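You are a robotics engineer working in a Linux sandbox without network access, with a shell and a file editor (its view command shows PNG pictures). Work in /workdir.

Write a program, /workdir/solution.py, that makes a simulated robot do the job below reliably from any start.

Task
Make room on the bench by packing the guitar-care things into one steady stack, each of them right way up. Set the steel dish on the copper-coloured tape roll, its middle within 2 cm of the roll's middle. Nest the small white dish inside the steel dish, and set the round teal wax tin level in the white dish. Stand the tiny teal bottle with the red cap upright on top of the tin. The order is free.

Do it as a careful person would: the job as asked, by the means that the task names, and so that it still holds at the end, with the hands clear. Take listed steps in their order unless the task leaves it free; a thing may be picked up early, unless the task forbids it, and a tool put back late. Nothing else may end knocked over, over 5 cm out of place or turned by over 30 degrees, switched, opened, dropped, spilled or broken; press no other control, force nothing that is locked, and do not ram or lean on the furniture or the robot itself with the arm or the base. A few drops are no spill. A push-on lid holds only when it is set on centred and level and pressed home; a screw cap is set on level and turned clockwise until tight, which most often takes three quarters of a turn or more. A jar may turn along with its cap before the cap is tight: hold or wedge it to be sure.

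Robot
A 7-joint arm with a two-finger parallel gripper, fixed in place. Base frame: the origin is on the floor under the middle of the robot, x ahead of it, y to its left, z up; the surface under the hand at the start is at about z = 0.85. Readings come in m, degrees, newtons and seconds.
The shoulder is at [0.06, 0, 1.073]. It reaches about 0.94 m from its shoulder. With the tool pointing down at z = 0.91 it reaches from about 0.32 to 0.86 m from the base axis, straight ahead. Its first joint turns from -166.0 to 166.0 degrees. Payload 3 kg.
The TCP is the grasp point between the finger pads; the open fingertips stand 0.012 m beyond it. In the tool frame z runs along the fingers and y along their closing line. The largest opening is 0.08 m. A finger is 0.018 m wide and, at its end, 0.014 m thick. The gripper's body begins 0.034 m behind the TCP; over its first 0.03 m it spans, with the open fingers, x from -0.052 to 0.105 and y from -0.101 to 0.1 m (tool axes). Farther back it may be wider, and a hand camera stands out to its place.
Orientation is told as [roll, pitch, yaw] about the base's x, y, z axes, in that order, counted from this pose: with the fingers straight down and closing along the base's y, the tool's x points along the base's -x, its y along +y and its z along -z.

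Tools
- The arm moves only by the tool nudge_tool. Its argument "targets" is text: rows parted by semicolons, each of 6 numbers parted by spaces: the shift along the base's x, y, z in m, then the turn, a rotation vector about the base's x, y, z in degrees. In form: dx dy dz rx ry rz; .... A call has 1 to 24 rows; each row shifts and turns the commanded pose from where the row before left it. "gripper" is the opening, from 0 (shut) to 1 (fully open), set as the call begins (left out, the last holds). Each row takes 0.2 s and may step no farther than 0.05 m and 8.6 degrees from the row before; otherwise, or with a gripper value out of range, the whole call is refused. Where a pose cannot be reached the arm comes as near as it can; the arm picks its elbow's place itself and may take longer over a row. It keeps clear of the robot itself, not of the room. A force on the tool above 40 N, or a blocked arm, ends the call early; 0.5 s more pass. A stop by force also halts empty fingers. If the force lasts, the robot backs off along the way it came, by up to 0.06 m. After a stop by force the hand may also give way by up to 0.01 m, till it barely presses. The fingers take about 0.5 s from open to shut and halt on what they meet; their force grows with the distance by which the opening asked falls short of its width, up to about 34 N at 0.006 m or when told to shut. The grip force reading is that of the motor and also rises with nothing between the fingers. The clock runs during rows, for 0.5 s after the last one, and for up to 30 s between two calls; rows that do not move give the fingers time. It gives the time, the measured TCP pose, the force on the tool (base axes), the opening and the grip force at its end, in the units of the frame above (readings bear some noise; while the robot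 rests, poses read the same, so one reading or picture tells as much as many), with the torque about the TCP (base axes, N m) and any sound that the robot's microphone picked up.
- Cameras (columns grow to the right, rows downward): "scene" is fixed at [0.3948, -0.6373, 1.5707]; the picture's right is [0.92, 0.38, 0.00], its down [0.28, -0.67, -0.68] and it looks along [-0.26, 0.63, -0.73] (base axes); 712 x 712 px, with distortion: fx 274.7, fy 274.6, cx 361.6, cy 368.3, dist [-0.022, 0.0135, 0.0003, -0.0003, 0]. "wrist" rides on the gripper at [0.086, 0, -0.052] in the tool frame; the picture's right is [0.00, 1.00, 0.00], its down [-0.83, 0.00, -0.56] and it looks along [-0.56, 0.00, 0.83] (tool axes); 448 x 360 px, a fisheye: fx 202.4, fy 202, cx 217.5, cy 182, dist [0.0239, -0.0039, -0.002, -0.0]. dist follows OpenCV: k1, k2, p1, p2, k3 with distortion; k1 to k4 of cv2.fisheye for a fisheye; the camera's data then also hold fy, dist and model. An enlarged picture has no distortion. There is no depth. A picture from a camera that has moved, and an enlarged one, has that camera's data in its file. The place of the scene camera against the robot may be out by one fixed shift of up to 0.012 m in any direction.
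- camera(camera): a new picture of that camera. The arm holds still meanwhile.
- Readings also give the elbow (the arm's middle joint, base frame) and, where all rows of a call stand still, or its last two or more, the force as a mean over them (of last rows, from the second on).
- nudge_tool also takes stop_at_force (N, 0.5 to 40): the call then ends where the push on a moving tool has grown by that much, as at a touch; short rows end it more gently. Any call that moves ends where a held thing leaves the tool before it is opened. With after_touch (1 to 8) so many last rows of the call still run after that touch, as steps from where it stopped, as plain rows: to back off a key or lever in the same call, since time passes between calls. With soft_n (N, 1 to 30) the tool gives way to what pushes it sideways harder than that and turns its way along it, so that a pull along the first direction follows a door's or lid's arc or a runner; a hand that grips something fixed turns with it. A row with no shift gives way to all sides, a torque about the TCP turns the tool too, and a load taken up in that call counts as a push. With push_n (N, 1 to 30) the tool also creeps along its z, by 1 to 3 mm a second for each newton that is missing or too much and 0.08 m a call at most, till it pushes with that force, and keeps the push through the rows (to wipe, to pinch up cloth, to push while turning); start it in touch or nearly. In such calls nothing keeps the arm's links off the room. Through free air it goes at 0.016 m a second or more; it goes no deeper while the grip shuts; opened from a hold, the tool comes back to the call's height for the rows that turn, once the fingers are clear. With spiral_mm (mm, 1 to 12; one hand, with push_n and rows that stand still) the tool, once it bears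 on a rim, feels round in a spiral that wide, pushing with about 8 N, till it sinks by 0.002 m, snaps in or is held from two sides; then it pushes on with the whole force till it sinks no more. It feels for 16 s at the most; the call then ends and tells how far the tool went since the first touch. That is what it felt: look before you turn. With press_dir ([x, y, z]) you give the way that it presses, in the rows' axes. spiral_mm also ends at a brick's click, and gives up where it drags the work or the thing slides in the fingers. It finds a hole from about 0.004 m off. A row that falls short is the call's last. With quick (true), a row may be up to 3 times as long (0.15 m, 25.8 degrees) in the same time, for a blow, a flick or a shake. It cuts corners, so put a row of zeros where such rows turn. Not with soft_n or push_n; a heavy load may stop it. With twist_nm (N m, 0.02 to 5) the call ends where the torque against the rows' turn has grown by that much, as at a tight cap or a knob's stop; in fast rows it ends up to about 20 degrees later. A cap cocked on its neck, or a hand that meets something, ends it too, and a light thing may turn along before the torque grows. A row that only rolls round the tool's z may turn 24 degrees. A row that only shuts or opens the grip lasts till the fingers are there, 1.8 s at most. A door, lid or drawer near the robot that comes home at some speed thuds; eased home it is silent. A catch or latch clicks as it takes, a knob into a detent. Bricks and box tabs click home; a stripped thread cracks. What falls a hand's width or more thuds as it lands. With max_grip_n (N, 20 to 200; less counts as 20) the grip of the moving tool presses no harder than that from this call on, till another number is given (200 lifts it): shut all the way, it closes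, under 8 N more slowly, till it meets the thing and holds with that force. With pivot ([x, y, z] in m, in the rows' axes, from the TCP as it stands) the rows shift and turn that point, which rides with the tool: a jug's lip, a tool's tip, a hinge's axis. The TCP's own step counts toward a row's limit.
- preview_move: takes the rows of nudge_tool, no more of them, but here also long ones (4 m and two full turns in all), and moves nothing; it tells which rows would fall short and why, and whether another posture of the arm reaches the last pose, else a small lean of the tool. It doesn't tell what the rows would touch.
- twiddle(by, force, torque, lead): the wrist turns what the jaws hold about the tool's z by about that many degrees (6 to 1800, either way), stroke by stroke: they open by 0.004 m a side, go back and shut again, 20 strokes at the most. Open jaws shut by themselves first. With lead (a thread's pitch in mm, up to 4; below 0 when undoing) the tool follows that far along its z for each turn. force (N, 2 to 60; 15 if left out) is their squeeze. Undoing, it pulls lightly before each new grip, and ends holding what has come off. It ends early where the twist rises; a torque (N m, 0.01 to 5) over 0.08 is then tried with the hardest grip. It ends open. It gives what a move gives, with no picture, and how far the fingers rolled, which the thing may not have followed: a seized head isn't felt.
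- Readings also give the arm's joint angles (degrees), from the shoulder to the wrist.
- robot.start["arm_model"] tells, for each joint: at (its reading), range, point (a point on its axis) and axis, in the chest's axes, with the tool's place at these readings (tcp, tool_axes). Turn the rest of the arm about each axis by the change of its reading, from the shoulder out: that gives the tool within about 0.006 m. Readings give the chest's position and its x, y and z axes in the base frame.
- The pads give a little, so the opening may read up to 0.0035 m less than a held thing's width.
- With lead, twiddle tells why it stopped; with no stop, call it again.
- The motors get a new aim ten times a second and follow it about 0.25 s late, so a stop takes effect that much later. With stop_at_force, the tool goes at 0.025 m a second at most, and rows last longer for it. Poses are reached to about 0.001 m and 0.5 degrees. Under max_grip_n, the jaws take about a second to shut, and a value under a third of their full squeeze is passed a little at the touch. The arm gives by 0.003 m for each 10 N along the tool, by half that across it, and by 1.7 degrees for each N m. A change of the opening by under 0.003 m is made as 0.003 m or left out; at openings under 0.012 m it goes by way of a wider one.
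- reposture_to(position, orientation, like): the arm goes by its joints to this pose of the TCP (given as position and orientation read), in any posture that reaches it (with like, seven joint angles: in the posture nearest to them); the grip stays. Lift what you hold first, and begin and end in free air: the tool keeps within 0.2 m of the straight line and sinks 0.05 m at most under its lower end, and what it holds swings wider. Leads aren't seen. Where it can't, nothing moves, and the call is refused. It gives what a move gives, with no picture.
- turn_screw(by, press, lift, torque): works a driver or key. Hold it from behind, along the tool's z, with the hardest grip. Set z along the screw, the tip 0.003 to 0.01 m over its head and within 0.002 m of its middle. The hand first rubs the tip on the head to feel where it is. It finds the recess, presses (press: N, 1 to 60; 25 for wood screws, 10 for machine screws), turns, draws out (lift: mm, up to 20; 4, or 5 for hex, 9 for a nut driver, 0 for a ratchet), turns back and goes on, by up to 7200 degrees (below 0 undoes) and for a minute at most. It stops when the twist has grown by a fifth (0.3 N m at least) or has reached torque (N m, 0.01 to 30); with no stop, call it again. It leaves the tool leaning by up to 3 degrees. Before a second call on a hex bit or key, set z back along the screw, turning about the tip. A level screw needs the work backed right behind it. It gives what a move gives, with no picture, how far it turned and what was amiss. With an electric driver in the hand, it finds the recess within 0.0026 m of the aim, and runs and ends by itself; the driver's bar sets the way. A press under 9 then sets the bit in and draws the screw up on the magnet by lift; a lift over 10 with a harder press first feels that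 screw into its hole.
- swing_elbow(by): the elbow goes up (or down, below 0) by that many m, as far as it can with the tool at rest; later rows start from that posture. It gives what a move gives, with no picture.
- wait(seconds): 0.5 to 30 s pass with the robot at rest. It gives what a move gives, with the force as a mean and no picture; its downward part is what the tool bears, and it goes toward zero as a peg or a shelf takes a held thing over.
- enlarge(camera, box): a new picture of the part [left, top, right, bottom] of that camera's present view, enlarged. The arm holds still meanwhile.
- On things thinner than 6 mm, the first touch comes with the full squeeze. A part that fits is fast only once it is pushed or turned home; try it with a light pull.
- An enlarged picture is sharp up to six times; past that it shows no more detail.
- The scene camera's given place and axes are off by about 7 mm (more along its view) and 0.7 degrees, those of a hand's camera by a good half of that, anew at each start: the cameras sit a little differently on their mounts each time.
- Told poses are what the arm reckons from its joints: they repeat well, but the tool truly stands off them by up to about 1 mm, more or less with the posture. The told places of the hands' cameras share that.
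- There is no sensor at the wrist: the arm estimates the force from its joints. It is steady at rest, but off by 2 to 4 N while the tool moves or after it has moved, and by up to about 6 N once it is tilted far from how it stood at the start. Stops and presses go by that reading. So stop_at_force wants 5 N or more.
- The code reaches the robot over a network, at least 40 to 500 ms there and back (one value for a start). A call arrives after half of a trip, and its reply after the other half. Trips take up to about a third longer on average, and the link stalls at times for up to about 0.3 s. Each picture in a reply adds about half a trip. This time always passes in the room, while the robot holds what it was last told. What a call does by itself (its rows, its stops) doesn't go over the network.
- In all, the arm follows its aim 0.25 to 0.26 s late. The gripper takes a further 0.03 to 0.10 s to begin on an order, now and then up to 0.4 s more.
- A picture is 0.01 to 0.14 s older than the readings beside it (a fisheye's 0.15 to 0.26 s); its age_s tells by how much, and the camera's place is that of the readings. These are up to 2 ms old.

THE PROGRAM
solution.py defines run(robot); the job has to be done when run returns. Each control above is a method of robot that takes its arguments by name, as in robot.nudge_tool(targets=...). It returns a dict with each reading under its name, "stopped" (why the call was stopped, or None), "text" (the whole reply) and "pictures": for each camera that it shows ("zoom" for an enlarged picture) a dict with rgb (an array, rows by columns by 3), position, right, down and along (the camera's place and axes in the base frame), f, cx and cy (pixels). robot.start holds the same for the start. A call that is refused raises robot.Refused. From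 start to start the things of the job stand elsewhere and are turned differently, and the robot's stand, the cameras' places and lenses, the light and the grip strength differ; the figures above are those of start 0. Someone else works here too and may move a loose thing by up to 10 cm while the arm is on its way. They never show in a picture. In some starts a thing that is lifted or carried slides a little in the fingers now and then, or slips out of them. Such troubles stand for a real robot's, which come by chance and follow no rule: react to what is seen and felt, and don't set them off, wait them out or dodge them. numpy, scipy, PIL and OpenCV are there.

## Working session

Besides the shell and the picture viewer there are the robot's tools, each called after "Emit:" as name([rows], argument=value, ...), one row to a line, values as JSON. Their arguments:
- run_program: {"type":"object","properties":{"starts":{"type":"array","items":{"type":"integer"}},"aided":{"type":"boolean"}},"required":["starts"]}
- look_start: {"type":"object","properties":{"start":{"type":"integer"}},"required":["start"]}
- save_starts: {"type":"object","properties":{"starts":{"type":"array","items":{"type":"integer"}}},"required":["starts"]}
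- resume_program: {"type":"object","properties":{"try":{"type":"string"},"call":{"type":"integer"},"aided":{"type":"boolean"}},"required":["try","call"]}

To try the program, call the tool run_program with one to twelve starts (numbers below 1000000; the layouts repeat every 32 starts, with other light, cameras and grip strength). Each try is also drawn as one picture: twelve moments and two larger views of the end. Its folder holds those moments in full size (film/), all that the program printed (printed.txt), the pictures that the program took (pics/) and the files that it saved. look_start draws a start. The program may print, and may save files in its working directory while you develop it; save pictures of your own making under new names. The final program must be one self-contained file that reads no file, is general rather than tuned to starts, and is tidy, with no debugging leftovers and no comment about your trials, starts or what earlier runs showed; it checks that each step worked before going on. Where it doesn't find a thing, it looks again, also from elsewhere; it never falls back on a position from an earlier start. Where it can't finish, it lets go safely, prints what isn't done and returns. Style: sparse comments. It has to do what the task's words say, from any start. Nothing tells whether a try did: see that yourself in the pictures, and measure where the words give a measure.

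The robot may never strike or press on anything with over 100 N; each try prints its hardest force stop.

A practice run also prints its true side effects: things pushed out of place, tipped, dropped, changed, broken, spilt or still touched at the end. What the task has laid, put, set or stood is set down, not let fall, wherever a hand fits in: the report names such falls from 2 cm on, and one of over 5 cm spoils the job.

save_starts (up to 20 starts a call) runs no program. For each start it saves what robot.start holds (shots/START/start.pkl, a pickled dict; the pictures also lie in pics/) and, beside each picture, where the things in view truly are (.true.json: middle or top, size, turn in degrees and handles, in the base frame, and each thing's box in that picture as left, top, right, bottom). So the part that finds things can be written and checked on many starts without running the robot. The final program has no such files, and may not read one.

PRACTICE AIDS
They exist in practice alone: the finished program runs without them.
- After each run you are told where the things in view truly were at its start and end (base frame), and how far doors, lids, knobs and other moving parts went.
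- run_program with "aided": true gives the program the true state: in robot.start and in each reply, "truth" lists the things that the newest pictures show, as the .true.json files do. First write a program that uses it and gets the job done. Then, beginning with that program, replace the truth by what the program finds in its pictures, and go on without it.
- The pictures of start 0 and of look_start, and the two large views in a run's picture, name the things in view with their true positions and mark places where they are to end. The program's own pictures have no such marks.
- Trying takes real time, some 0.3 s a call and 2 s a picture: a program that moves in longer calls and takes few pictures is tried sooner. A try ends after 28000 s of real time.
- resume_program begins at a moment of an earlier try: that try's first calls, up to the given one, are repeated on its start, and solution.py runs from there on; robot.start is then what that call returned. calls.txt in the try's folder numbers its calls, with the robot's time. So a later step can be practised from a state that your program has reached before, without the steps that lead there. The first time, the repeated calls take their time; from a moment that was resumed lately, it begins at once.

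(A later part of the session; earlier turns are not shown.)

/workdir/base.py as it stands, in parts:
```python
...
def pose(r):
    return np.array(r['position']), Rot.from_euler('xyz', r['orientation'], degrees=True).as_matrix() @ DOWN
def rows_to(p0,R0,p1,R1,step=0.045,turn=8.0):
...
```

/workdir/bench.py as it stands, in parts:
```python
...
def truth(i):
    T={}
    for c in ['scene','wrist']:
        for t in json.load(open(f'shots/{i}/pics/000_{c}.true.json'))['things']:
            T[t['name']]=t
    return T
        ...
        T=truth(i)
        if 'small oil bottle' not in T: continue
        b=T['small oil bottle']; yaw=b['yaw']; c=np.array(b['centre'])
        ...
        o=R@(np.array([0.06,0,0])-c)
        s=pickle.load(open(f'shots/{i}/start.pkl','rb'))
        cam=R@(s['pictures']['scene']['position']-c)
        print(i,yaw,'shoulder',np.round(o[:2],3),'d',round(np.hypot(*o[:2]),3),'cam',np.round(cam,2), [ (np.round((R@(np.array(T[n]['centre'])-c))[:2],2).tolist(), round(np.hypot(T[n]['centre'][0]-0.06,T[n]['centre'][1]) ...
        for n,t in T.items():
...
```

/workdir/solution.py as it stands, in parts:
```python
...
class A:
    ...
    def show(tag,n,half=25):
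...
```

View /workdir/v/a.png

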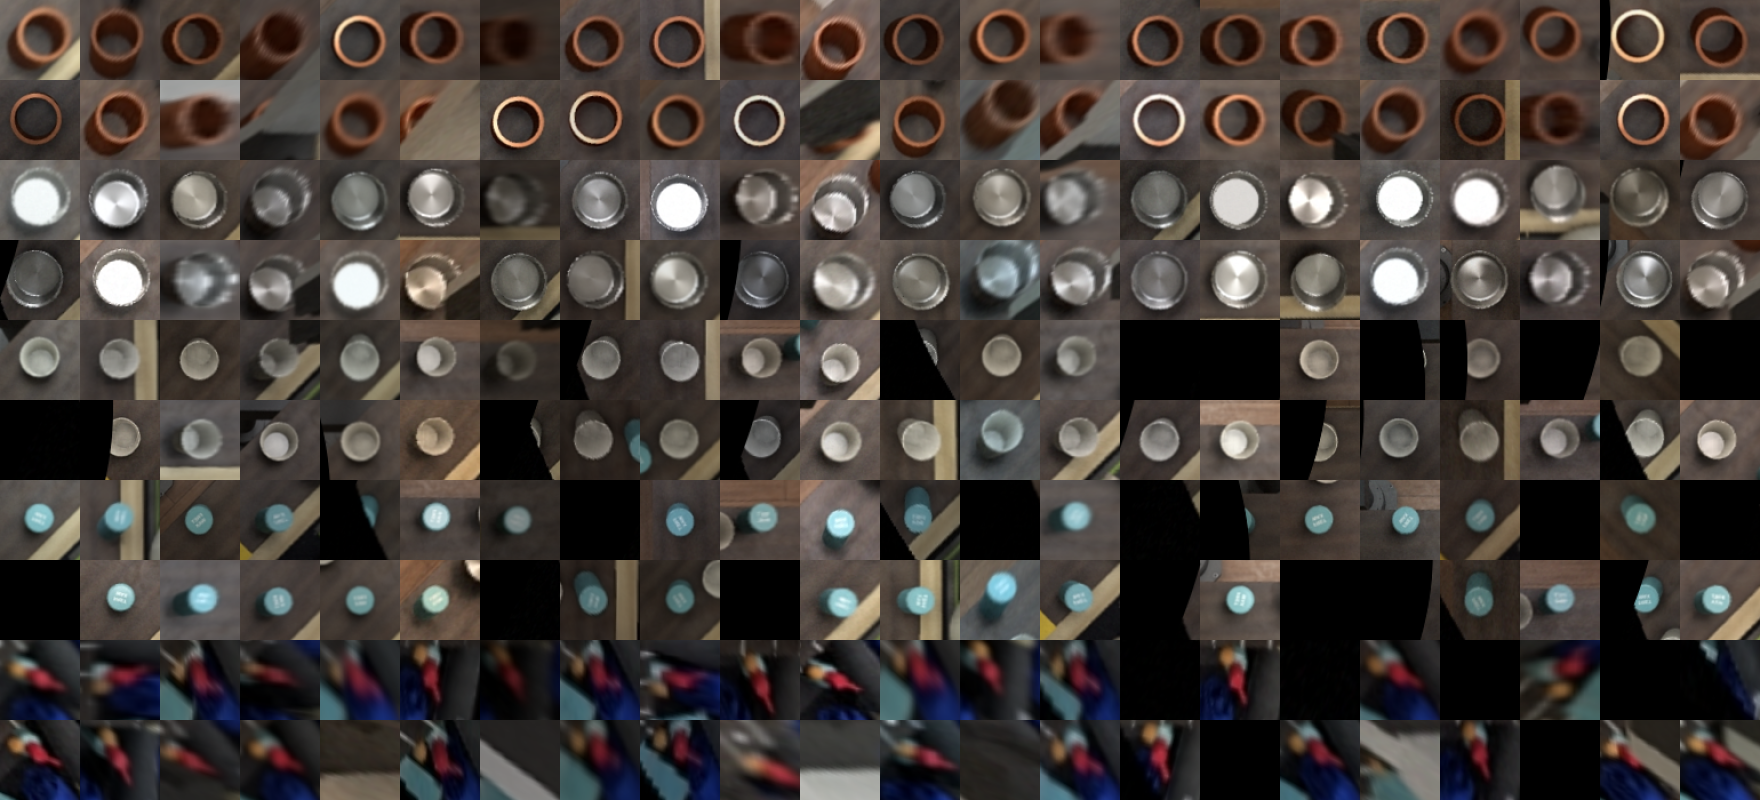

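```bash
cd /workdir; mkdir -p src; cat > src/1_shapes.py <<'E'
"""Stacks the steel dish, the white dish, the wax tin and the oil bottle on the copper tape roll."""
from dataclasses import dataclass

import cv2
import numpy as np
from scipy.spatial.transform import Rotation

BENCH = 0.85
SHOULDER = np.array([0.06, 0.0])
UP = np.array([0.0, 0.0, 1.0])
DOWN = np.diag([-1.0, 1.0, -1.0])
FULL_OPENING = 0.08
TIP = 0.012


@dataclass(frozen=True)
class Shape:
    """A round thing. Rings are (radius, height over its foot), in m."""
    name: str
    profile: tuple
    creases: tuple
    hollow: tuple = ()
    seat: float = 0.0  # height of the next thing's foot over this one's

    @property
    def radius(self):
        return max(r for r, _ in self.profile)

    @property
    def height(self):
        return self.profile[-1][1]


TAPE = Shape("tape roll", ((0.045, 0), (0.045, 0.025)), (1,), ((0.038, 0.025),), 0.015)
STEEL = Shape("steel dish", ((0.043, 0.012), (0.0499, 0.0301)), (1,),
              ((0.046, 0.028), (0.0417, 0.0136)), 0.014)
WHITE = Shape("white dish", ((0.0255, 0.0005), (0.034, 0.029)), (1,), ((0.0327, 0.0292),), 0.006)
TIN = Shape("wax tin", ((0.023, 0.002), (0.0248, 0.024), (0.0248, 0.0295), (0.0228, 0.031)), (2, 3), (), 0.030)
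BOTTLE = Shape("oil bottle", ((0.0115, 0.0005), (0.0115, 0.030), (0.0075, 0.034), (0.0075, 0.0455),
                              (0.0062, 0.047)), (1, 2, 4))
STACK = (TAPE, STEEL, WHITE, TIN, BOTTLE)


@dataclass
class Place:
    """Where a thing is: the middle of its foot, its axis, and how much of its outline was seen."""
    shape: Shape
    foot: np.ndarray
    axis: np.ndarray
    support: float = 0.0

    @property
    def top(self):
        return self.foot + self.shape.height * self.axis

    @property
    def middle(self):
        return self.foot + self.shape.height / 2 * self.axis

    @property
    def tilt(self):
        return angle_between(self.axis, UP)


def unit(v):
    return v / np.maximum(np.linalg.norm(v, axis=-1, keepdims=True), 1e-12)


def angle_between(a, b):
    return float(np.degrees(np.arccos(np.clip(unit(a) @ unit(b), -1, 1))))


def turn(axis, degrees):
    return Rotation.from_rotvec(np.asarray(axis, float) * degrees, degrees=True).as_matrix()


def turn_vector(matrix):
    return Rotation.from_matrix(matrix).as_rotvec(degrees=True)


def swing(a, b):
    """The least turn that takes direction a to direction b."""
    return turn(unit(np.cross(a, b)), angle_between(a, b))


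def heading(degrees):
    return np.array([np.cos(np.radians(degrees)), np.sin(np.radians(degrees)), 0.0])


def bearing(point):
    return float(np.degrees(np.arctan2(point[1] - SHOULDER[1], point[0] - SHOULDER[0])))


def apart(a, b):
    return float(np.hypot(a[0] - b[0], a[1] - b[1]))


def at_height(point, z):
    return np.array([point[0], point[1], z])


def ramp(x, low, high):
    return np.clip((x - low) / (high - low), 0, 1)


def upright(shape, point, z=BENCH):
    return Place(shape, at_height(point, z), UP)


E
cat > src/2_vision.py <<'E'
class View:
    """A picture with its camera, and the hand that may stand in front of it."""

    def __init__(self, picture, mount=np.zeros(6), hand=None):
        self.rgb = np.ascontiguousarray(picture["rgb"])
        axes = np.column_stack([picture[k] for k in ("right", "down", "along")])
        self.centre = np.asarray(picture["position"]) + axes @ mount[:3]
        self.axes = axes @ Rotation.from_rotvec(mount[3:]).as_matrix()
        self.focal = np.array([picture["f"], picture.get("fy", picture["f"])])
        self.origin = np.array([picture["cx"], picture["cy"]])
        self.dist = np.asarray(picture.get("dist", np.zeros(5)), float)
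        self.fisheye = picture.get("model") == "fisheye"
        self.size = np.array(self.rgb.shape[1::-1])
        self.hand = hand
        self.smooth = cv2.GaussianBlur(self.rgb.astype(np.float32), (0, 0), 0.8)

    def project(self, points):
        x, y, z = np.moveaxis((points - self.centre) @ self.axes, -1, 0)
        if self.fisheye:
            r = np.maximum(np.hypot(x, y), 1e-9)
            a = np.arctan2(r, z)
            gain = a * np.polyval([*self.dist[3::-1], 1], a * a) / r
            flat = np.stack([x * gain, y * gain], -1)
        else:
            k1, k2, p1, p2, k3 = self.dist
            x, y = x / np.maximum(z, 1e-3), y / np.maximum(z, 1e-3)
            r2 = x * x + y * y
            gain = np.polyval([k3, k2, k1, 1], np.minimum(r2, 4))
            flat = np.stack([x * gain + 2 * p1 * x * y + p2 * (r2 + 2 * x * x),
                             y * gain + 2 * p2 * x * y + p1 * (r2 + 2 * y * y)], -1)
        return flat * self.focal + self.origin

    def shows(self, points):
        pixels = self.project(points)
        seen = np.all((pixels > 2) & (pixels < self.size - 3), -1)
        seen &= (points - self.centre) @ self.axes[:, 2] > 0.01
        if self.fisheye:
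            seen &= np.linalg.norm(pixels - self.size / 2, axis=-1) < self.size[0] / 2 - 8
        return seen & ~self.behind_hand(points)

    def behind_hand(self, points):
        hidden = np.zeros(points.shape[:-1], bool)
        if self.hand is None:
            return hidden
        tcp, axes, opening = self.hand
        boxes = [((-0.024, -0.105, -0.1), (0.024, 0.105, -0.033))]
        for side in (-1, 1):
            for inner, outer, back, front in ((-0.0005, 0.016, -0.008, 0.013), (0.005, 0.03, -0.034, -0.006)):
                ys = sorted(side * (opening / 2 + np.array([inner, outer])))
                boxes.append(((-0.011, ys[0], back), (0.011, ys[1], front)))
        start = (self.centre - tcp) @ axes
        rays = (points - self.centre) @ axes + 1e-9
        for low, high in boxes:
            a, b = (low - start) / rays, (high - start) / rays
            enter, leave = np.minimum(a, b).max(-1), np.maximum(a, b).min(-1)
            hidden |= (enter < leave) & (enter < 1) & (leave > 0)
        return hidden

    def sample(self, pixels):
        pixels = np.clip(pixels, -1e4, 1e4).astype(np.float32)
        return cv2.remap(self.smooth, pixels[..., 0], pixels[..., 1], cv2.INTER_LINEAR,
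                         borderMode=cv2.BORDER_REPLICATE)

    def plan(self, middle, half, z, cell):
        """The picture laid on a level square: its points, their colours and which are in view."""
        steps = np.arange(-half, half + cell / 2, cell)
        x, y = np.meshgrid(middle[0] + steps, middle[1] + steps)
        points = np.stack([x, y, np.full_like(x, z)], -1)
        return points, self.sample(self.project(points)), self.shows(points)


def tones(rgb):
    """Lightness, warmth (red over blue) and greenness (green over red), as logarithms."""
    r, g, b = np.moveaxis(np.log(rgb + np.float32(10)), -1, 0)
    return (r + g + b) / 3, r - b, g - r


def tealness(rgb):
    _, warm, green = tones(rgb)
    return ramp(green, 0.04, 0.16) * ramp(warm + green, -0.45, -0.3)


def redness(rgb):
    _, warm, green = tones(rgb)
    return ramp(-green, 0.45, 0.7) * ramp(warm + green, 0.3, 0.12)


def spot_round(view, shape, middle, half, z=BENCH):
    """Likely places of an upright dish, roll or tin, from its rim and colour: (score, place)."""
    cell = 0.002
    points, rgb, seen = view.plan(middle, half + 0.08, z + shape.height, cell)
    rgb = cv2.GaussianBlur(rgb, (0, 0), 0.6)
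    logs = np.log(rgb + 20)
    dx, dy = (cv2.Sobel(logs, cv2.CV_32F, *order, scale=1 / 8) for order in ((1, 0), (0, 1)))
    even, odd, power = (dx * dx - dy * dy).sum(-1), 2 * (dx * dy).sum(-1), (dx * dx + dy * dy).sum(-1)
    weight = cv2.erode(seen.astype(np.float32), np.ones((5, 5))) / (power + 0.05 ** 2)
    steps = np.arange(-40, 41) * cell
    radii, angles = np.hypot(*np.meshgrid(steps, steps)), np.arctan2(steps[:, None], steps[None])

    def mean(field, inner, outer, pattern=1):
        band = (radii >= inner) & (radii <= outer)
        return cv2.filter2D(field.astype(np.float32), -1, (band * pattern / band.sum()).astype(np.float32))

    r = shape.radius
    edge = (r - (0.009 if shape in (TAPE, STEEL) else 0.003), r + 0.002)
    score = mean(even * weight, *edge, np.cos(2 * angles)) + mean(odd * weight, *edge, np.sin(2 * angles))
    light, warm, _ = tones(rgb)
    teal, copper = tealness(rgb), ramp(warm, 0.6, 0.9)
    core = mean(light, 0, 0.7 * r)
    lift = core - mean(light, r + 0.004, r + 0.014)
    if shape is TAPE:
        glare = ramp(mean(light, r - 0.006, r - 0.001) - core, 0.3, 0.6)
        score *= np.maximum(ramp(mean(copper, r - 0.006, r - 0.001), 0.1, 0.5), glare)
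        score *= ramp(mean(copper, r + 0.006, r + 0.016), 0.9, 0.5)
    elif shape is TIN:
        score *= ramp(mean(teal, 0, r), 0.15, 0.5) * ramp(mean(teal, r + 0.004, r + 0.014), 0.8, 0.5)
    else:
        score *= ramp(lift, *((0.05, 0.3) if shape is WHITE else (-0.3, 0.1)))
        score *= ramp(mean(copper, 0, r), 0.5, 0.25) * ramp(mean(teal, 0, r), 0.9, 0.6)
    return [(s, upright(shape, p, z)) for s, p in peaks(score, points, middle, half, 0.1)]


def spot_bottle(view, middle, half, z=BENCH):
    """Likely places of the bottle, as a small red patch beside a teal one: (score, place)."""
    cell = 0.0015
    points, rgb, seen = view.plan(middle, half + 0.04, z + 0.042, cell)
    red, teal = redness(rgb) * seen, tealness(rgb) * seen
    near, wide = (cv2.GaussianBlur(red, (0, 0), s / cell) for s in (0.005, 0.02))
    beside = cv2.dilate(cv2.GaussianBlur(teal, (0, 0), 0.003 / cell),
                        cv2.getStructuringElement(cv2.MORPH_ELLIPSE, (31, 31)))
    score = (near - 1.5 * wide) * (0.3 + 0.7 * ramp(beside, 0.05, 0.4))
    return [(s, upright(BOTTLE, p, z)) for s, p in peaks(score, points, middle, half, 0.05)]


def spot(view, shape, middle, half, z=BENCH):
    if shape is BOTTLE:
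        return spot_bottle(view, middle, half, z)
    return spot_round(view, shape, middle, half, z)


def peaks(score, points, middle, half, least):
    score = score * (np.linalg.norm(points[..., :2] - middle[:2], axis=-1) <= half)
    found = (score > least) & (score == cv2.dilate(score, np.ones((25, 25))))
    return sorted(zip(score[found].tolist(), points[found]), key=lambda s: -s[0])[:4]


def shaded_by(place, points, eye):
    """Which points the thing hides from the eye."""
    radii, heights = np.transpose(place.shape.profile)
    levels = np.linspace(heights[0], heights[-1], 12)
    rays = eye - points
    along = (levels - ((points - place.foot) @ place.axis)[:, None]) / (rays @ place.axis + 1e-9)[:, None]
    off = points[:, None] + along[..., None] * rays[:, None] - place.foot - levels[:, None] * place.axis
    return np.any((along > 0.002) & (np.linalg.norm(off, axis=-1) < np.interp(levels, heights, radii) - 3e-4), 1)


def outline(place, view, rim_only=False, others=()):
    """Points and tangents of the edges of a thing that the view should show."""
    shape, axis = place.shape, place.axis
    eye = view.centre - place.foot
    up = eye @ axis
    out = np.linalg.norm(eye - up * axis) + 1e-9
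    first = (eye - up * axis) / out
    second = np.cross(axis, first)
    angles = np.linspace(0, 2 * np.pi, 72, endpoint=False)[:, None]
    spokes = np.cos(angles) * first + np.sin(angles) * second
    profile = [(0, shape.profile[0][1]), *shape.profile, (0, shape.height)]
    walls = list(zip(profile, profile[1:]))
    facing = [(h1 - h0) * (out * np.cos(angles[:, 0]) - r0) > (r1 - r0) * (up - h0) for (r0, h0), (r1, h1) in walls]
    lowest = shape.height - 0.003 if rim_only else -1
    parts = []
    for i, (r, h) in enumerate(shape.profile):
        crease = i in shape.creases
        keep = ((facing[i] | facing[i + 1]) if crease else (facing[i] ^ facing[i + 1])) & (h > lowest)
        parts.append((place.foot + h * axis + r * spokes[keep], np.cross(axis, spokes[keep])))
    for (r0, h0), (r1, h1) in walls[1:-1]:
        cosine = (r0 + (r1 - r0) / (h1 - h0) * (up - h0)) / out
        if abs(cosine) < 1 and h0 > lowest:
            for side in (-1, 1):
                spoke = cosine * first + side * np.sqrt(1 - cosine ** 2) * second
                ends = place.foot + h0 * axis + r0 * spoke, place.foot + h1 * axis + r1 * spoke
                line = np.linspace(*ends, int((h1 - h0) / 0.002) + 2)[1:-1]
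                parts.append((line, np.tile(unit(ends[1] - ends[0]), (len(line), 1))))
    points, tangents = (np.vstack(p) for p in zip(*parts))
    keep = ~shaded_by(place, points, view.centre)
    points, tangents = points[keep], tangents[keep]
    for r, h in shape.hollow:
        ring = place.foot + h * axis + r * spokes
        exits = ring + (view.centre - ring) * (shape.height - h) / (up - h) - place.top
        keep = (np.linalg.norm(exits, axis=1) < shape.radius - 0.001) & (up > shape.height) & (h > lowest)
        points, tangents = np.vstack([points, ring[keep]]), np.vstack([tangents, np.cross(axis, spokes[keep])])
    keep = view.shows(points)
    for other in others:
        keep &= ~shaded_by(other, points, view.centre)
    return points[keep], tangents[keep]


def edge_offsets(view, pixels, normals, reach):
    """Offsets in px and strengths (0 to 1) of the four best edges across each outline point."""
    step = 0.5
    offsets = np.arange(-np.ceil(reach) - 2, np.ceil(reach) + 2.1, step)
    line = pixels[:, None] + offsets[:, None] * normals[:, None]
    along = (normals[:, ::-1] * [-1, 1])[:, None]
    strip = np.log(sum(view.sample(line + k * along) for k in (-2, 0, 2)) / 3 + 30)
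    slope = np.linalg.norm(strip[:, 2:] - strip[:, :-2], axis=-1)
    before, here, after = slope[:, :-2], slope[:, 1:-1], slope[:, 2:]
    strength = np.where((here > before) & (here >= after), here ** 2 / (here ** 2 + 0.04 ** 2), 0)
    exact = offsets[2:-2] + step * (after - before) / np.maximum(2 * (2 * here - before - after), 1e-9)
    best = np.argsort(-strength, axis=1)[:, :4]
    return np.take_along_axis(exact, best, 1), np.take_along_axis(strength, best, 1)


def best_change(effect, offsets, strengths, sharp, done, rng):
    """The change, in units of its leeway, that lays most outline points on edges."""
    count, freedoms = effect.shape

    def weights(changes):
        miss = (offsets - (changes @ effect.T)[..., None]) / sharp
        return strengths * np.exp(-0.5 * miss ** 2)

    def rating(changes):
        return weights(changes).max(-1).sum(-1) - 0.5 * ((changes + done) ** 2).sum(-1)

    def solve(rows, values, weight):
        lhs = np.swapaxes(rows * weight[..., None], -1, -2) / sharp ** 2
        rhs = lhs @ values[..., None] - done[:, None]
        return np.linalg.solve(lhs @ rows + np.eye(freedoms), rhs)[..., 0]

    odds = strengths.ravel() + 1e-9
    draw = rng.choice(odds.size, (1500, freedoms), p=odds / odds.sum())
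    changes = solve(effect[draw // offsets.shape[1]], offsets.ravel()[draw], np.ones(draw.shape))
    changes = np.vstack([np.zeros(freedoms), changes[np.argsort(-rating(changes))[:24]]])
    for _ in range(8):
        weight = weights(changes)
        changes = solve(effect, offsets[np.arange(count), weight.argmax(-1)], weight.max(-1))
    return changes[np.argmax(rating(changes))]


def fit(view, guess, shift, lean, frame=np.eye(3), rim_only=False, others=()):
    """Moves the guess till its outline lies on the picture's edges.

    shift (m) and lean (degrees) are its leeway along and about the frame's axes.
    """
    leeway = np.r_[np.broadcast_to(shift, 3), np.radians(np.broadcast_to(lean, 3))]
    free = leeway > 0
    place, done = Place(guess.shape, guess.foot, guess.axis), np.zeros(free.sum())
    pixel = np.linalg.norm(view.centre - guess.top) / view.focal[0]
    widest = 2 * max(leeway[:3].max(), 0.03 * leeway[3:].max(), 0.001)
    rng = np.random.default_rng(0)
    for reach, sharp in ((widest, widest / 12), (widest / 2, widest / 25), (0.002, 2e-4), (0.001, 2e-4)):
        points, tangents = outline(place, view, rim_only, others)
        if len(points) < 16:
            return place
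        pixels = view.project(points)
        normals = unit(view.project(points + 1e-4 * tangents) - pixels)[:, ::-1] * [-1, 1]
        moves = [np.broadcast_to(a, points.shape) for a in frame.T] + [np.cross(a, points - place.top) for a in frame.T]
        effect = np.column_stack([((view.project(points + 1e-4 * m) - pixels) * normals).sum(1) for m in moves])
        offsets, strengths = edge_offsets(view, pixels, normals, reach / pixel)
        effect, sharp = (effect * leeway * 1e4)[:, free], max(sharp / pixel, 0.7)
        change = best_change(effect, offsets, strengths, sharp, done, rng)
        done = done + change
        step = np.zeros(6)
        step[free] = change * leeway[free]
        axis = Rotation.from_rotvec(frame @ step[3:]).apply(place.axis)
        place = Place(place.shape, place.top + frame @ step[:3] - place.shape.height * axis, axis)
    hit = abs(offsets - (effect @ change)[:, None]) < 1.5 * sharp
    place.support = float((strengths * hit).max(1).mean())
    return place


E
cat > tcoarse.py <<'E'
import pickle,json,time,sys
exec(open('src/1_shapes.py').read()+open('src/2_vision.py').read())
from bench import truth
NM=['roll of copper tape','steel parts dish','small oil dish','wax tin','small oil bottle']
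t0=time.time(); out={n:[] for n in NM}
for i in range(int(sys.argv[1]),int(sys.argv[2])):
    s=pickle.load(open(f'shots/{i}/start.pkl','rb')); T=truth(i)
    hand=(np.array(s['position']),Rotation.from_euler('xyz',s['orientation'],degrees=True).as_matrix()@DOWN,0.08)
    V=[View(s['pictures']['scene']),View(s['pictures']['wrist'],hand=hand)]
    for n,sh in zip(NM,STACK):
        if n not in T: continue
        C=[(sc,p,k) for k,v in enumerate(V) for sc,p in spot(v,sh,SHOULDER,0.92 if sh is BOTTLE else 0.85)]
        C.sort(key=lambda c:-c[0]); ok=[apart(p.foot,T[n]['centre'])<0.03 for _,p,_ in C]
        tr=max([c[0] for c,o in zip(C,ok) if o],default=0); fl=[c for c,o in zip(C,ok) if not o]
        rank=ok.index(True) if any(ok) else -1
        out[n].append((i,rank,round(tr,2),round(fl[0][0],2) if fl else 0))
for n in NM:
    a=np.array(out[n]); print(n,'true',np.percentile(a[:,2],[0,10,50]),'false',np.percentile(a[:,3],[50,90,100]),[o for o in out[n] if o[1]!=0])
print(time.time()-t0)
E
python3 tcoarse.py 0 32 & python3 tcoarse.py 32 64; wait
```

```text
roll of copper tape true [0.77  0.831 0.875] false [0.435 0.547 0.89 ] [(10, 1, 0.77, 0.89)]
steel parts dish true [0.47 0.68 0.74] false [0.5   0.589 0.71 ] [(10, 1, 0.62, 0.71), (31, 3, 0.47, 0.67)]
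small oil dish true [0.    0.803 0.865] false [0.75 0.8  0.82] [(15, -1, 0, 0.63)]
wax tin true [0.41 0.94 0.97] false [0.36  0.537 0.86 ] [(15, 1, 0.41, 0.86)]
small oil bottle true [0.   0.58 0.63] false [0.07 0.14 0.6 ] [(1, 1, 0.58, 0.6), (15, -1, 0, 0), (27, -1, 0, 0.56)]
318.0105323791504
roll of copper tape true [0.    0.841 0.88 ] false [0.405 0.449 0.89 ] [(55, -1, 0, 0.89)]
steel parts dish true [0.58  0.674 0.74 ] false [0.475 0.55  0.6  ] []
small oil dish true [0.74  0.831 0.87 ] false [0.74 0.78 0.81] []
wax tin true [0.45  0.922 0.97 ] false [0.34  0.509 0.79 ] []
small oil bottle true [0.48  0.522 0.63 ] false [0.07  0.149 0.3  ] []
323.01370072364807
```

```bash
cd /workdir; ls; ls src runs; cat src/1_shapes.py; cat src/2_vision.py
```

```text
base.py
bench.py
clear.py
he2.npy
ov.py
pics
runs
shots
shp.py
solution.py
src
start0
tcoarse.py
v
vis.py
runs:
003_start2
004_start2
005_start3
006_start25

src:
1_shapes.py
2_vision.py
"""Stacks the steel dish, the white dish, the wax tin and the oil bottle on the copper tape roll."""
from dataclasses import dataclass

import cv2
import numpy as np
from scipy.spatial.transform import Rotation

BENCH = 0.85
SHOULDER = np.array([0.06, 0.0])
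UP = np.array([0.0, 0.0, 1.0])
DOWN = np.diag([-1.0, 1.0, -1.0])
FULL_OPENING = 0.08
TIP = 0.012


@dataclass(frozen=True)
class Shape:
    """A round thing. Rings are (radius, height over its foot), in m."""
    name: str
    profile: tuple
    creases: tuple
    hollow: tuple = ()
    seat: float = 0.0  # height of the next thing's foot over this one's

    @property
    def radius(self):
        return max(r for r, _ in self.profile)

    @property
    def height(self):
        return self.profile[-1][1]


TAPE = Shape("tape roll", ((0.045, 0), (0.045, 0.025)), (1,), ((0.038, 0.025),), 0.015)
STEEL = Shape("steel dish", ((0.043, 0.012), (0.0499, 0.0301)), (1,),
              ((0.046, 0.028), (0.0417, 0.0136)), 0.014)
WHITE = Shape("white dish", ((0.0255, 0.0005), (0.034, 0.029)), (1,), ((0.0327, 0.0292),), 0.006)
TIN = Shape("wax tin", ((0.023, 0.002), (0.0248, 0.024), (0.0248, 0.0295), (0.0228, 0.031)), (2, 3), (), 0.030)
BOTTLE = Shape("oil bottle", ((0.0115, 0.0005), (0.0115, 0.030), (0.0075, 0.034), (0.0075, 0.0455),
                              (0.0062, 0.047)), (1, 2, 4))
STACK = (TAPE, STEEL, WHITE, TIN, BOTTLE)


@dataclass
class Place:
    """Where a thing is: the middle of its foot, its axis, and how much of its outline was seen."""
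    shape: Shape
    foot: np.ndarray
    axis: np.ndarray
    support: float = 0.0

    @property
    def top(self):
        return self.foot + self.shape.height * self.axis

    @property
    def middle(self):
        return self.foot + self.shape.height / 2 * self.axis

    @property
    def tilt(self):
        return angle_between(self.axis, UP)


def unit(v):
    return v / np.maximum(np.linalg.norm(v, axis=-1, keepdims=True), 1e-12)


def angle_between(a, b):
    return float(np.degrees(np.arccos(np.clip(unit(a) @ unit(b), -1, 1))))


def turn(axis, degrees):
    return Rotation.from_rotvec(np.asarray(axis, float) * degrees, degrees=True).as_matrix()


def turn_vector(matrix):
    return Rotation.from_matrix(matrix).as_rotvec(degrees=True)


def swing(a, b):
    """The least turn that takes direction a to direction b."""
    return turn(unit(np.cross(a, b)), angle_between(a, b))


def heading(degrees):
    return np.array([np.cos(np.radians(degrees)), np.sin(np.radians(degrees)), 0.0])


def bearing(point):
    return float(np.degrees(np.arctan2(point[1] - SHOULDER[1], point[0] - SHOULDER[0])))


def apart(a, b):
    return float(np.hypot(a[0] - b[0], a[1] - b[1]))


def at_height(point, z):
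    return np.array([point[0], point[1], z])


def ramp(x, low, high):
    return np.clip((x - low) / (high - low), 0, 1)


def upright(shape, point, z=BENCH):
    return Place(shape, at_height(point, z), UP)


class View:
    """A picture with its camera, and the hand that may stand in front of it."""

    def __init__(self, picture, mount=np.zeros(6), hand=None):
        self.rgb = np.ascontiguousarray(picture["rgb"])
        axes = np.column_stack([picture[k] for k in ("right", "down", "along")])
        self.centre = np.asarray(picture["position"]) + axes @ mount[:3]
        self.axes = axes @ Rotation.from_rotvec(mount[3:]).as_matrix()
        self.focal = np.array([picture["f"], picture.get("fy", picture["f"])])
        self.origin = np.array([picture["cx"], picture["cy"]])
        self.dist = np.asarray(picture.get("dist", np.zeros(5)), float)
        self.fisheye = picture.get("model") == "fisheye"
        self.size = np.array(self.rgb.shape[1::-1])
        self.hand = hand
        self.smooth = cv2.GaussianBlur(self.rgb.astype(np.float32), (0, 0), 0.8)

    def project(self, points):
        x, y, z = np.moveaxis((points - self.centre) @ self.axes, -1, 0)
        if self.fisheye:
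            r = np.maximum(np.hypot(x, y), 1e-9)
            a = np.arctan2(r, z)
            gain = a * np.polyval([*self.dist[3::-1], 1], a * a) / r
            flat = np.stack([x * gain, y * gain], -1)
        else:
            k1, k2, p1, p2, k3 = self.dist
            x, y = x / np.maximum(z, 1e-3), y / np.maximum(z, 1e-3)
            r2 = x * x + y * y
            gain = np.polyval([k3, k2, k1, 1], np.minimum(r2, 4))
            flat = np.stack([x * gain + 2 * p1 * x * y + p2 * (r2 + 2 * x * x),
                             y * gain + 2 * p2 * x * y + p1 * (r2 + 2 * y * y)], -1)
        return flat * self.focal + self.origin

    def shows(self, points):
        pixels = self.project(points)
        seen = np.all((pixels > 2) & (pixels < self.size - 3), -1)
        seen &= (points - self.centre) @ self.axes[:, 2] > 0.01
        if self.fisheye:
            seen &= np.linalg.norm(pixels - self.size / 2, axis=-1) < self.size[0] / 2 - 8
        return seen & ~self.behind_hand(points)

    def behind_hand(self, points):
        hidden = np.zeros(points.shape[:-1], bool)
        if self.hand is None:
            return hidden
        tcp, axes, opening = self.hand
        boxes = [((-0.024, -0.105, -0.1), (0.024, 0.105, -0.033))]
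        for side in (-1, 1):
            for inner, outer, back, front in ((-0.0005, 0.016, -0.008, 0.013), (0.005, 0.03, -0.034, -0.006)):
                ys = sorted(side * (opening / 2 + np.array([inner, outer])))
                boxes.append(((-0.011, ys[0], back), (0.011, ys[1], front)))
        start = (self.centre - tcp) @ axes
        rays = (points - self.centre) @ axes + 1e-9
        for low, high in boxes:
            a, b = (low - start) / rays, (high - start) / rays
            enter, leave = np.minimum(a, b).max(-1), np.maximum(a, b).min(-1)
            hidden |= (enter < leave) & (enter < 1) & (leave > 0)
        return hidden

    def sample(self, pixels):
        pixels = np.clip(pixels, -1e4, 1e4).astype(np.float32)
        return cv2.remap(self.smooth, pixels[..., 0], pixels[..., 1], cv2.INTER_LINEAR,
                         borderMode=cv2.BORDER_REPLICATE)

    def plan(self, middle, half, z, cell):
        """The picture laid on a level square: its points, their colours and which are in view."""
        steps = np.arange(-half, half + cell / 2, cell)
        x, y = np.meshgrid(middle[0] + steps, middle[1] + steps)
        points = np.stack([x, y, np.full_like(x, z)], -1)
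        return points, self.sample(self.project(points)), self.shows(points)


def tones(rgb):
    """Lightness, warmth (red over blue) and greenness (green over red), as logarithms."""
    r, g, b = np.moveaxis(np.log(rgb + np.float32(10)), -1, 0)
    return (r + g + b) / 3, r - b, g - r


def tealness(rgb):
    _, warm, green = tones(rgb)
    return ramp(green, 0.04, 0.16) * ramp(warm + green, -0.45, -0.3)


def redness(rgb):
    _, warm, green = tones(rgb)
    return ramp(-green, 0.45, 0.7) * ramp(warm + green, 0.3, 0.12)


def spot_round(view, shape, middle, half, z=BENCH):
    """Likely places of an upright dish, roll or tin, from its rim and colour: (score, place)."""
    cell = 0.002
    points, rgb, seen = view.plan(middle, half + 0.08, z + shape.height, cell)
    rgb = cv2.GaussianBlur(rgb, (0, 0), 0.6)
    logs = np.log(rgb + 20)
    dx, dy = (cv2.Sobel(logs, cv2.CV_32F, *order, scale=1 / 8) for order in ((1, 0), (0, 1)))
    even, odd, power = (dx * dx - dy * dy).sum(-1), 2 * (dx * dy).sum(-1), (dx * dx + dy * dy).sum(-1)
    weight = cv2.erode(seen.astype(np.float32), np.ones((5, 5))) / (power + 0.05 ** 2)
    steps = np.arange(-40, 41) * cell
    radii, angles = np.hypot(*np.meshgrid(steps, steps)), np.arctan2(steps[:, None], steps[None])

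    def mean(field, inner, outer, pattern=1):
        band = (radii >= inner) & (radii <= outer)
        return cv2.filter2D(field.astype(np.float32), -1, (band * pattern / band.sum()).astype(np.float32))

    r = shape.radius
    edge = (r - (0.009 if shape in (TAPE, STEEL) else 0.003), r + 0.002)
    score = mean(even * weight, *edge, np.cos(2 * angles)) + mean(odd * weight, *edge, np.sin(2 * angles))
    light, warm, _ = tones(rgb)
    teal, copper = tealness(rgb), ramp(warm, 0.6, 0.9)
    core = mean(light, 0, 0.7 * r)
    lift = core - mean(light, r + 0.004, r + 0.014)
    if shape is TAPE:
        glare = ramp(mean(light, r - 0.006, r - 0.001) - core, 0.3, 0.6)
        score *= np.maximum(ramp(mean(copper, r - 0.006, r - 0.001), 0.1, 0.5), glare)
        score *= ramp(mean(copper, r + 0.006, r + 0.016), 0.9, 0.5)
    elif shape is TIN:
        score *= ramp(mean(teal, 0, r), 0.15, 0.5) * ramp(mean(teal, r + 0.004, r + 0.014), 0.8, 0.5)
    else:
        score *= ramp(lift, *((0.05, 0.3) if shape is WHITE else (-0.3, 0.1)))
        score *= ramp(mean(copper, 0, r), 0.5, 0.25) * ramp(mean(teal, 0, r), 0.9, 0.6)
    return [(s, upright(shape, p, z)) for s, p in peaks(score, points, middle, half, 0.1)]


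def spot_bottle(view, middle, half, z=BENCH):
    """Likely places of the bottle, as a small red patch beside a teal one: (score, place)."""
    cell = 0.0015
    points, rgb, seen = view.plan(middle, half + 0.04, z + 0.042, cell)
    red, teal = redness(rgb) * seen, tealness(rgb) * seen
    near, wide = (cv2.GaussianBlur(red, (0, 0), s / cell) for s in (0.005, 0.02))
    beside = cv2.dilate(cv2.GaussianBlur(teal, (0, 0), 0.003 / cell),
                        cv2.getStructuringElement(cv2.MORPH_ELLIPSE, (31, 31)))
    score = (near - 1.5 * wide) * (0.3 + 0.7 * ramp(beside, 0.05, 0.4))
    return [(s, upright(BOTTLE, p, z)) for s, p in peaks(score, points, middle, half, 0.05)]


def spot(view, shape, middle, half, z=BENCH):
    if shape is BOTTLE:
        return spot_bottle(view, middle, half, z)
    return spot_round(view, shape, middle, half, z)


def peaks(score, points, middle, half, least):
    score = score * (np.linalg.norm(points[..., :2] - middle[:2], axis=-1) <= half)
    found = (score > least) & (score == cv2.dilate(score, np.ones((25, 25))))
    return sorted(zip(score[found].tolist(), points[found]), key=lambda s: -s[0])[:4]


def shaded_by(place, points, eye):
    """Which points the thing hides from the eye."""
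    radii, heights = np.transpose(place.shape.profile)
    levels = np.linspace(heights[0], heights[-1], 12)
    rays = eye - points
    along = (levels - ((points - place.foot) @ place.axis)[:, None]) / (rays @ place.axis + 1e-9)[:, None]
    off = points[:, None] + along[..., None] * rays[:, None] - place.foot - levels[:, None] * place.axis
    return np.any((along > 0.002) & (np.linalg.norm(off, axis=-1) < np.interp(levels, heights, radii) - 3e-4), 1)


def outline(place, view, rim_only=False, others=()):
    """Points and tangents of the edges of a thing that the view should show."""
    shape, axis = place.shape, place.axis
    eye = view.centre - place.foot
    up = eye @ axis
    out = np.linalg.norm(eye - up * axis) + 1e-9
    first = (eye - up * axis) / out
    second = np.cross(axis, first)
    angles = np.linspace(0, 2 * np.pi, 72, endpoint=False)[:, None]
    spokes = np.cos(angles) * first + np.sin(angles) * second
    profile = [(0, shape.profile[0][1]), *shape.profile, (0, shape.height)]
    walls = list(zip(profile, profile[1:]))
    facing = [(h1 - h0) * (out * np.cos(angles[:, 0]) - r0) > (r1 - r0) * (up - h0) for (r0, h0), (r1, h1) in walls]
    lowest = shape.height - 0.003 if rim_only else -1
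    parts = []
    for i, (r, h) in enumerate(shape.profile):
        crease = i in shape.creases
        keep = ((facing[i] | facing[i + 1]) if crease else (facing[i] ^ facing[i + 1])) & (h > lowest)
        parts.append((place.foot + h * axis + r * spokes[keep], np.cross(axis, spokes[keep])))
    for (r0, h0), (r1, h1) in walls[1:-1]:
        cosine = (r0 + (r1 - r0) / (h1 - h0) * (up - h0)) / out
        if abs(cosine) < 1 and h0 > lowest:
            for side in (-1, 1):
                spoke = cosine * first + side * np.sqrt(1 - cosine ** 2) * second
                ends = place.foot + h0 * axis + r0 * spoke, place.foot + h1 * axis + r1 * spoke
                line = np.linspace(*ends, int((h1 - h0) / 0.002) + 2)[1:-1]
                parts.append((line, np.tile(unit(ends[1] - ends[0]), (len(line), 1))))
    points, tangents = (np.vstack(p) for p in zip(*parts))
    keep = ~shaded_by(place, points, view.centre)
    points, tangents = points[keep], tangents[keep]
    for r, h in shape.hollow:
        ring = place.foot + h * axis + r * spokes
        exits = ring + (view.centre - ring) * (shape.height - h) / (up - h) - place.top
        keep = (np.linalg.norm(exits, axis=1) < shape.radius - 0.001) & (up > shape.height) & (h > lowest)
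        points, tangents = np.vstack([points, ring[keep]]), np.vstack([tangents, np.cross(axis, spokes[keep])])
    keep = view.shows(points)
    for other in others:
        keep &= ~shaded_by(other, points, view.centre)
    return points[keep], tangents[keep]


def edge_offsets(view, pixels, normals, reach):
    """Offsets in px and strengths (0 to 1) of the four best edges across each outline point."""
    step = 0.5
    offsets = np.arange(-np.ceil(reach) - 2, np.ceil(reach) + 2.1, step)
    line = pixels[:, None] + offsets[:, None] * normals[:, None]
    along = (normals[:, ::-1] * [-1, 1])[:, None]
    strip = np.log(sum(view.sample(line + k * along) for k in (-2, 0, 2)) / 3 + 30)
    slope = np.linalg.norm(strip[:, 2:] - strip[:, :-2], axis=-1)
    before, here, after = slope[:, :-2], slope[:, 1:-1], slope[:, 2:]
    strength = np.where((here > before) & (here >= after), here ** 2 / (here ** 2 + 0.04 ** 2), 0)
    exact = offsets[2:-2] + step * (after - before) / np.maximum(2 * (2 * here - before - after), 1e-9)
    best = np.argsort(-strength, axis=1)[:, :4]
    return np.take_along_axis(exact, best, 1), np.take_along_axis(strength, best, 1)


def best_change(effect, offsets, strengths, sharp, done, rng):
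    """The change, in units of its leeway, that lays most outline points on edges."""
    count, freedoms = effect.shape

    def weights(changes):
        miss = (offsets - (changes @ effect.T)[..., None]) / sharp
        return strengths * np.exp(-0.5 * miss ** 2)

    def rating(changes):
        return weights(changes).max(-1).sum(-1) - 0.5 * ((changes + done) ** 2).sum(-1)

    def solve(rows, values, weight):
        lhs = np.swapaxes(rows * weight[..., None], -1, -2) / sharp ** 2
        rhs = lhs @ values[..., None] - done[:, None]
        return np.linalg.solve(lhs @ rows + np.eye(freedoms), rhs)[..., 0]

    odds = strengths.ravel() + 1e-9
    draw = rng.choice(odds.size, (1500, freedoms), p=odds / odds.sum())
    changes = solve(effect[draw // offsets.shape[1]], offsets.ravel()[draw], np.ones(draw.shape))
    changes = np.vstack([np.zeros(freedoms), changes[np.argsort(-rating(changes))[:24]]])
    for _ in range(8):
        weight = weights(changes)
        changes = solve(effect, offsets[np.arange(count), weight.argmax(-1)], weight.max(-1))
    return changes[np.argmax(rating(changes))]


def fit(view, guess, shift, lean, frame=np.eye(3), rim_only=False, others=()):
    """Moves the guess till its outline lies on the picture's edges.

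    shift (m) and lean (degrees) are its leeway along and about the frame's axes.
    """
    leeway = np.r_[np.broadcast_to(shift, 3), np.radians(np.broadcast_to(lean, 3))]
    free = leeway > 0
    place, done = Place(guess.shape, guess.foot, guess.axis), np.zeros(free.sum())
    pixel = np.linalg.norm(view.centre - guess.top) / view.focal[0]
    widest = 2 * max(leeway[:3].max(), 0.03 * leeway[3:].max(), 0.001)
    rng = np.random.default_rng(0)
    for reach, sharp in ((widest, widest / 12), (widest / 2, widest / 25), (0.002, 2e-4), (0.001, 2e-4)):
        points, tangents = outline(place, view, rim_only, others)
        if len(points) < 16:
            return place
        pixels = view.project(points)
        normals = unit(view.project(points + 1e-4 * tangents) - pixels)[:, ::-1] * [-1, 1]
        moves = [np.broadcast_to(a, points.shape) for a in frame.T] + [np.cross(a, points - place.top) for a in frame.T]
        effect = np.column_stack([((view.project(points + 1e-4 * m) - pixels) * normals).sum(1) for m in moves])
        offsets, strengths = edge_offsets(view, pixels, normals, reach / pixel)
        effect, sharp = (effect * leeway * 1e4)[:, free], max(sharp / pixel, 0.7)
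        change = best_change(effect, offsets, strengths, sharp, done, rng)
        done = done + change
        step = np.zeros(6)
        step[free] = change * leeway[free]
        axis = Rotation.from_rotvec(frame @ step[3:]).apply(place.axis)
        place = Place(place.shape, place.top + frame @ step[:3] - place.shape.height * axis, axis)
    hit = abs(offsets - (effect @ change)[:, None]) < 1.5 * sharp
    place.support = float((strengths * hit).max(1).mean())
    return place
```

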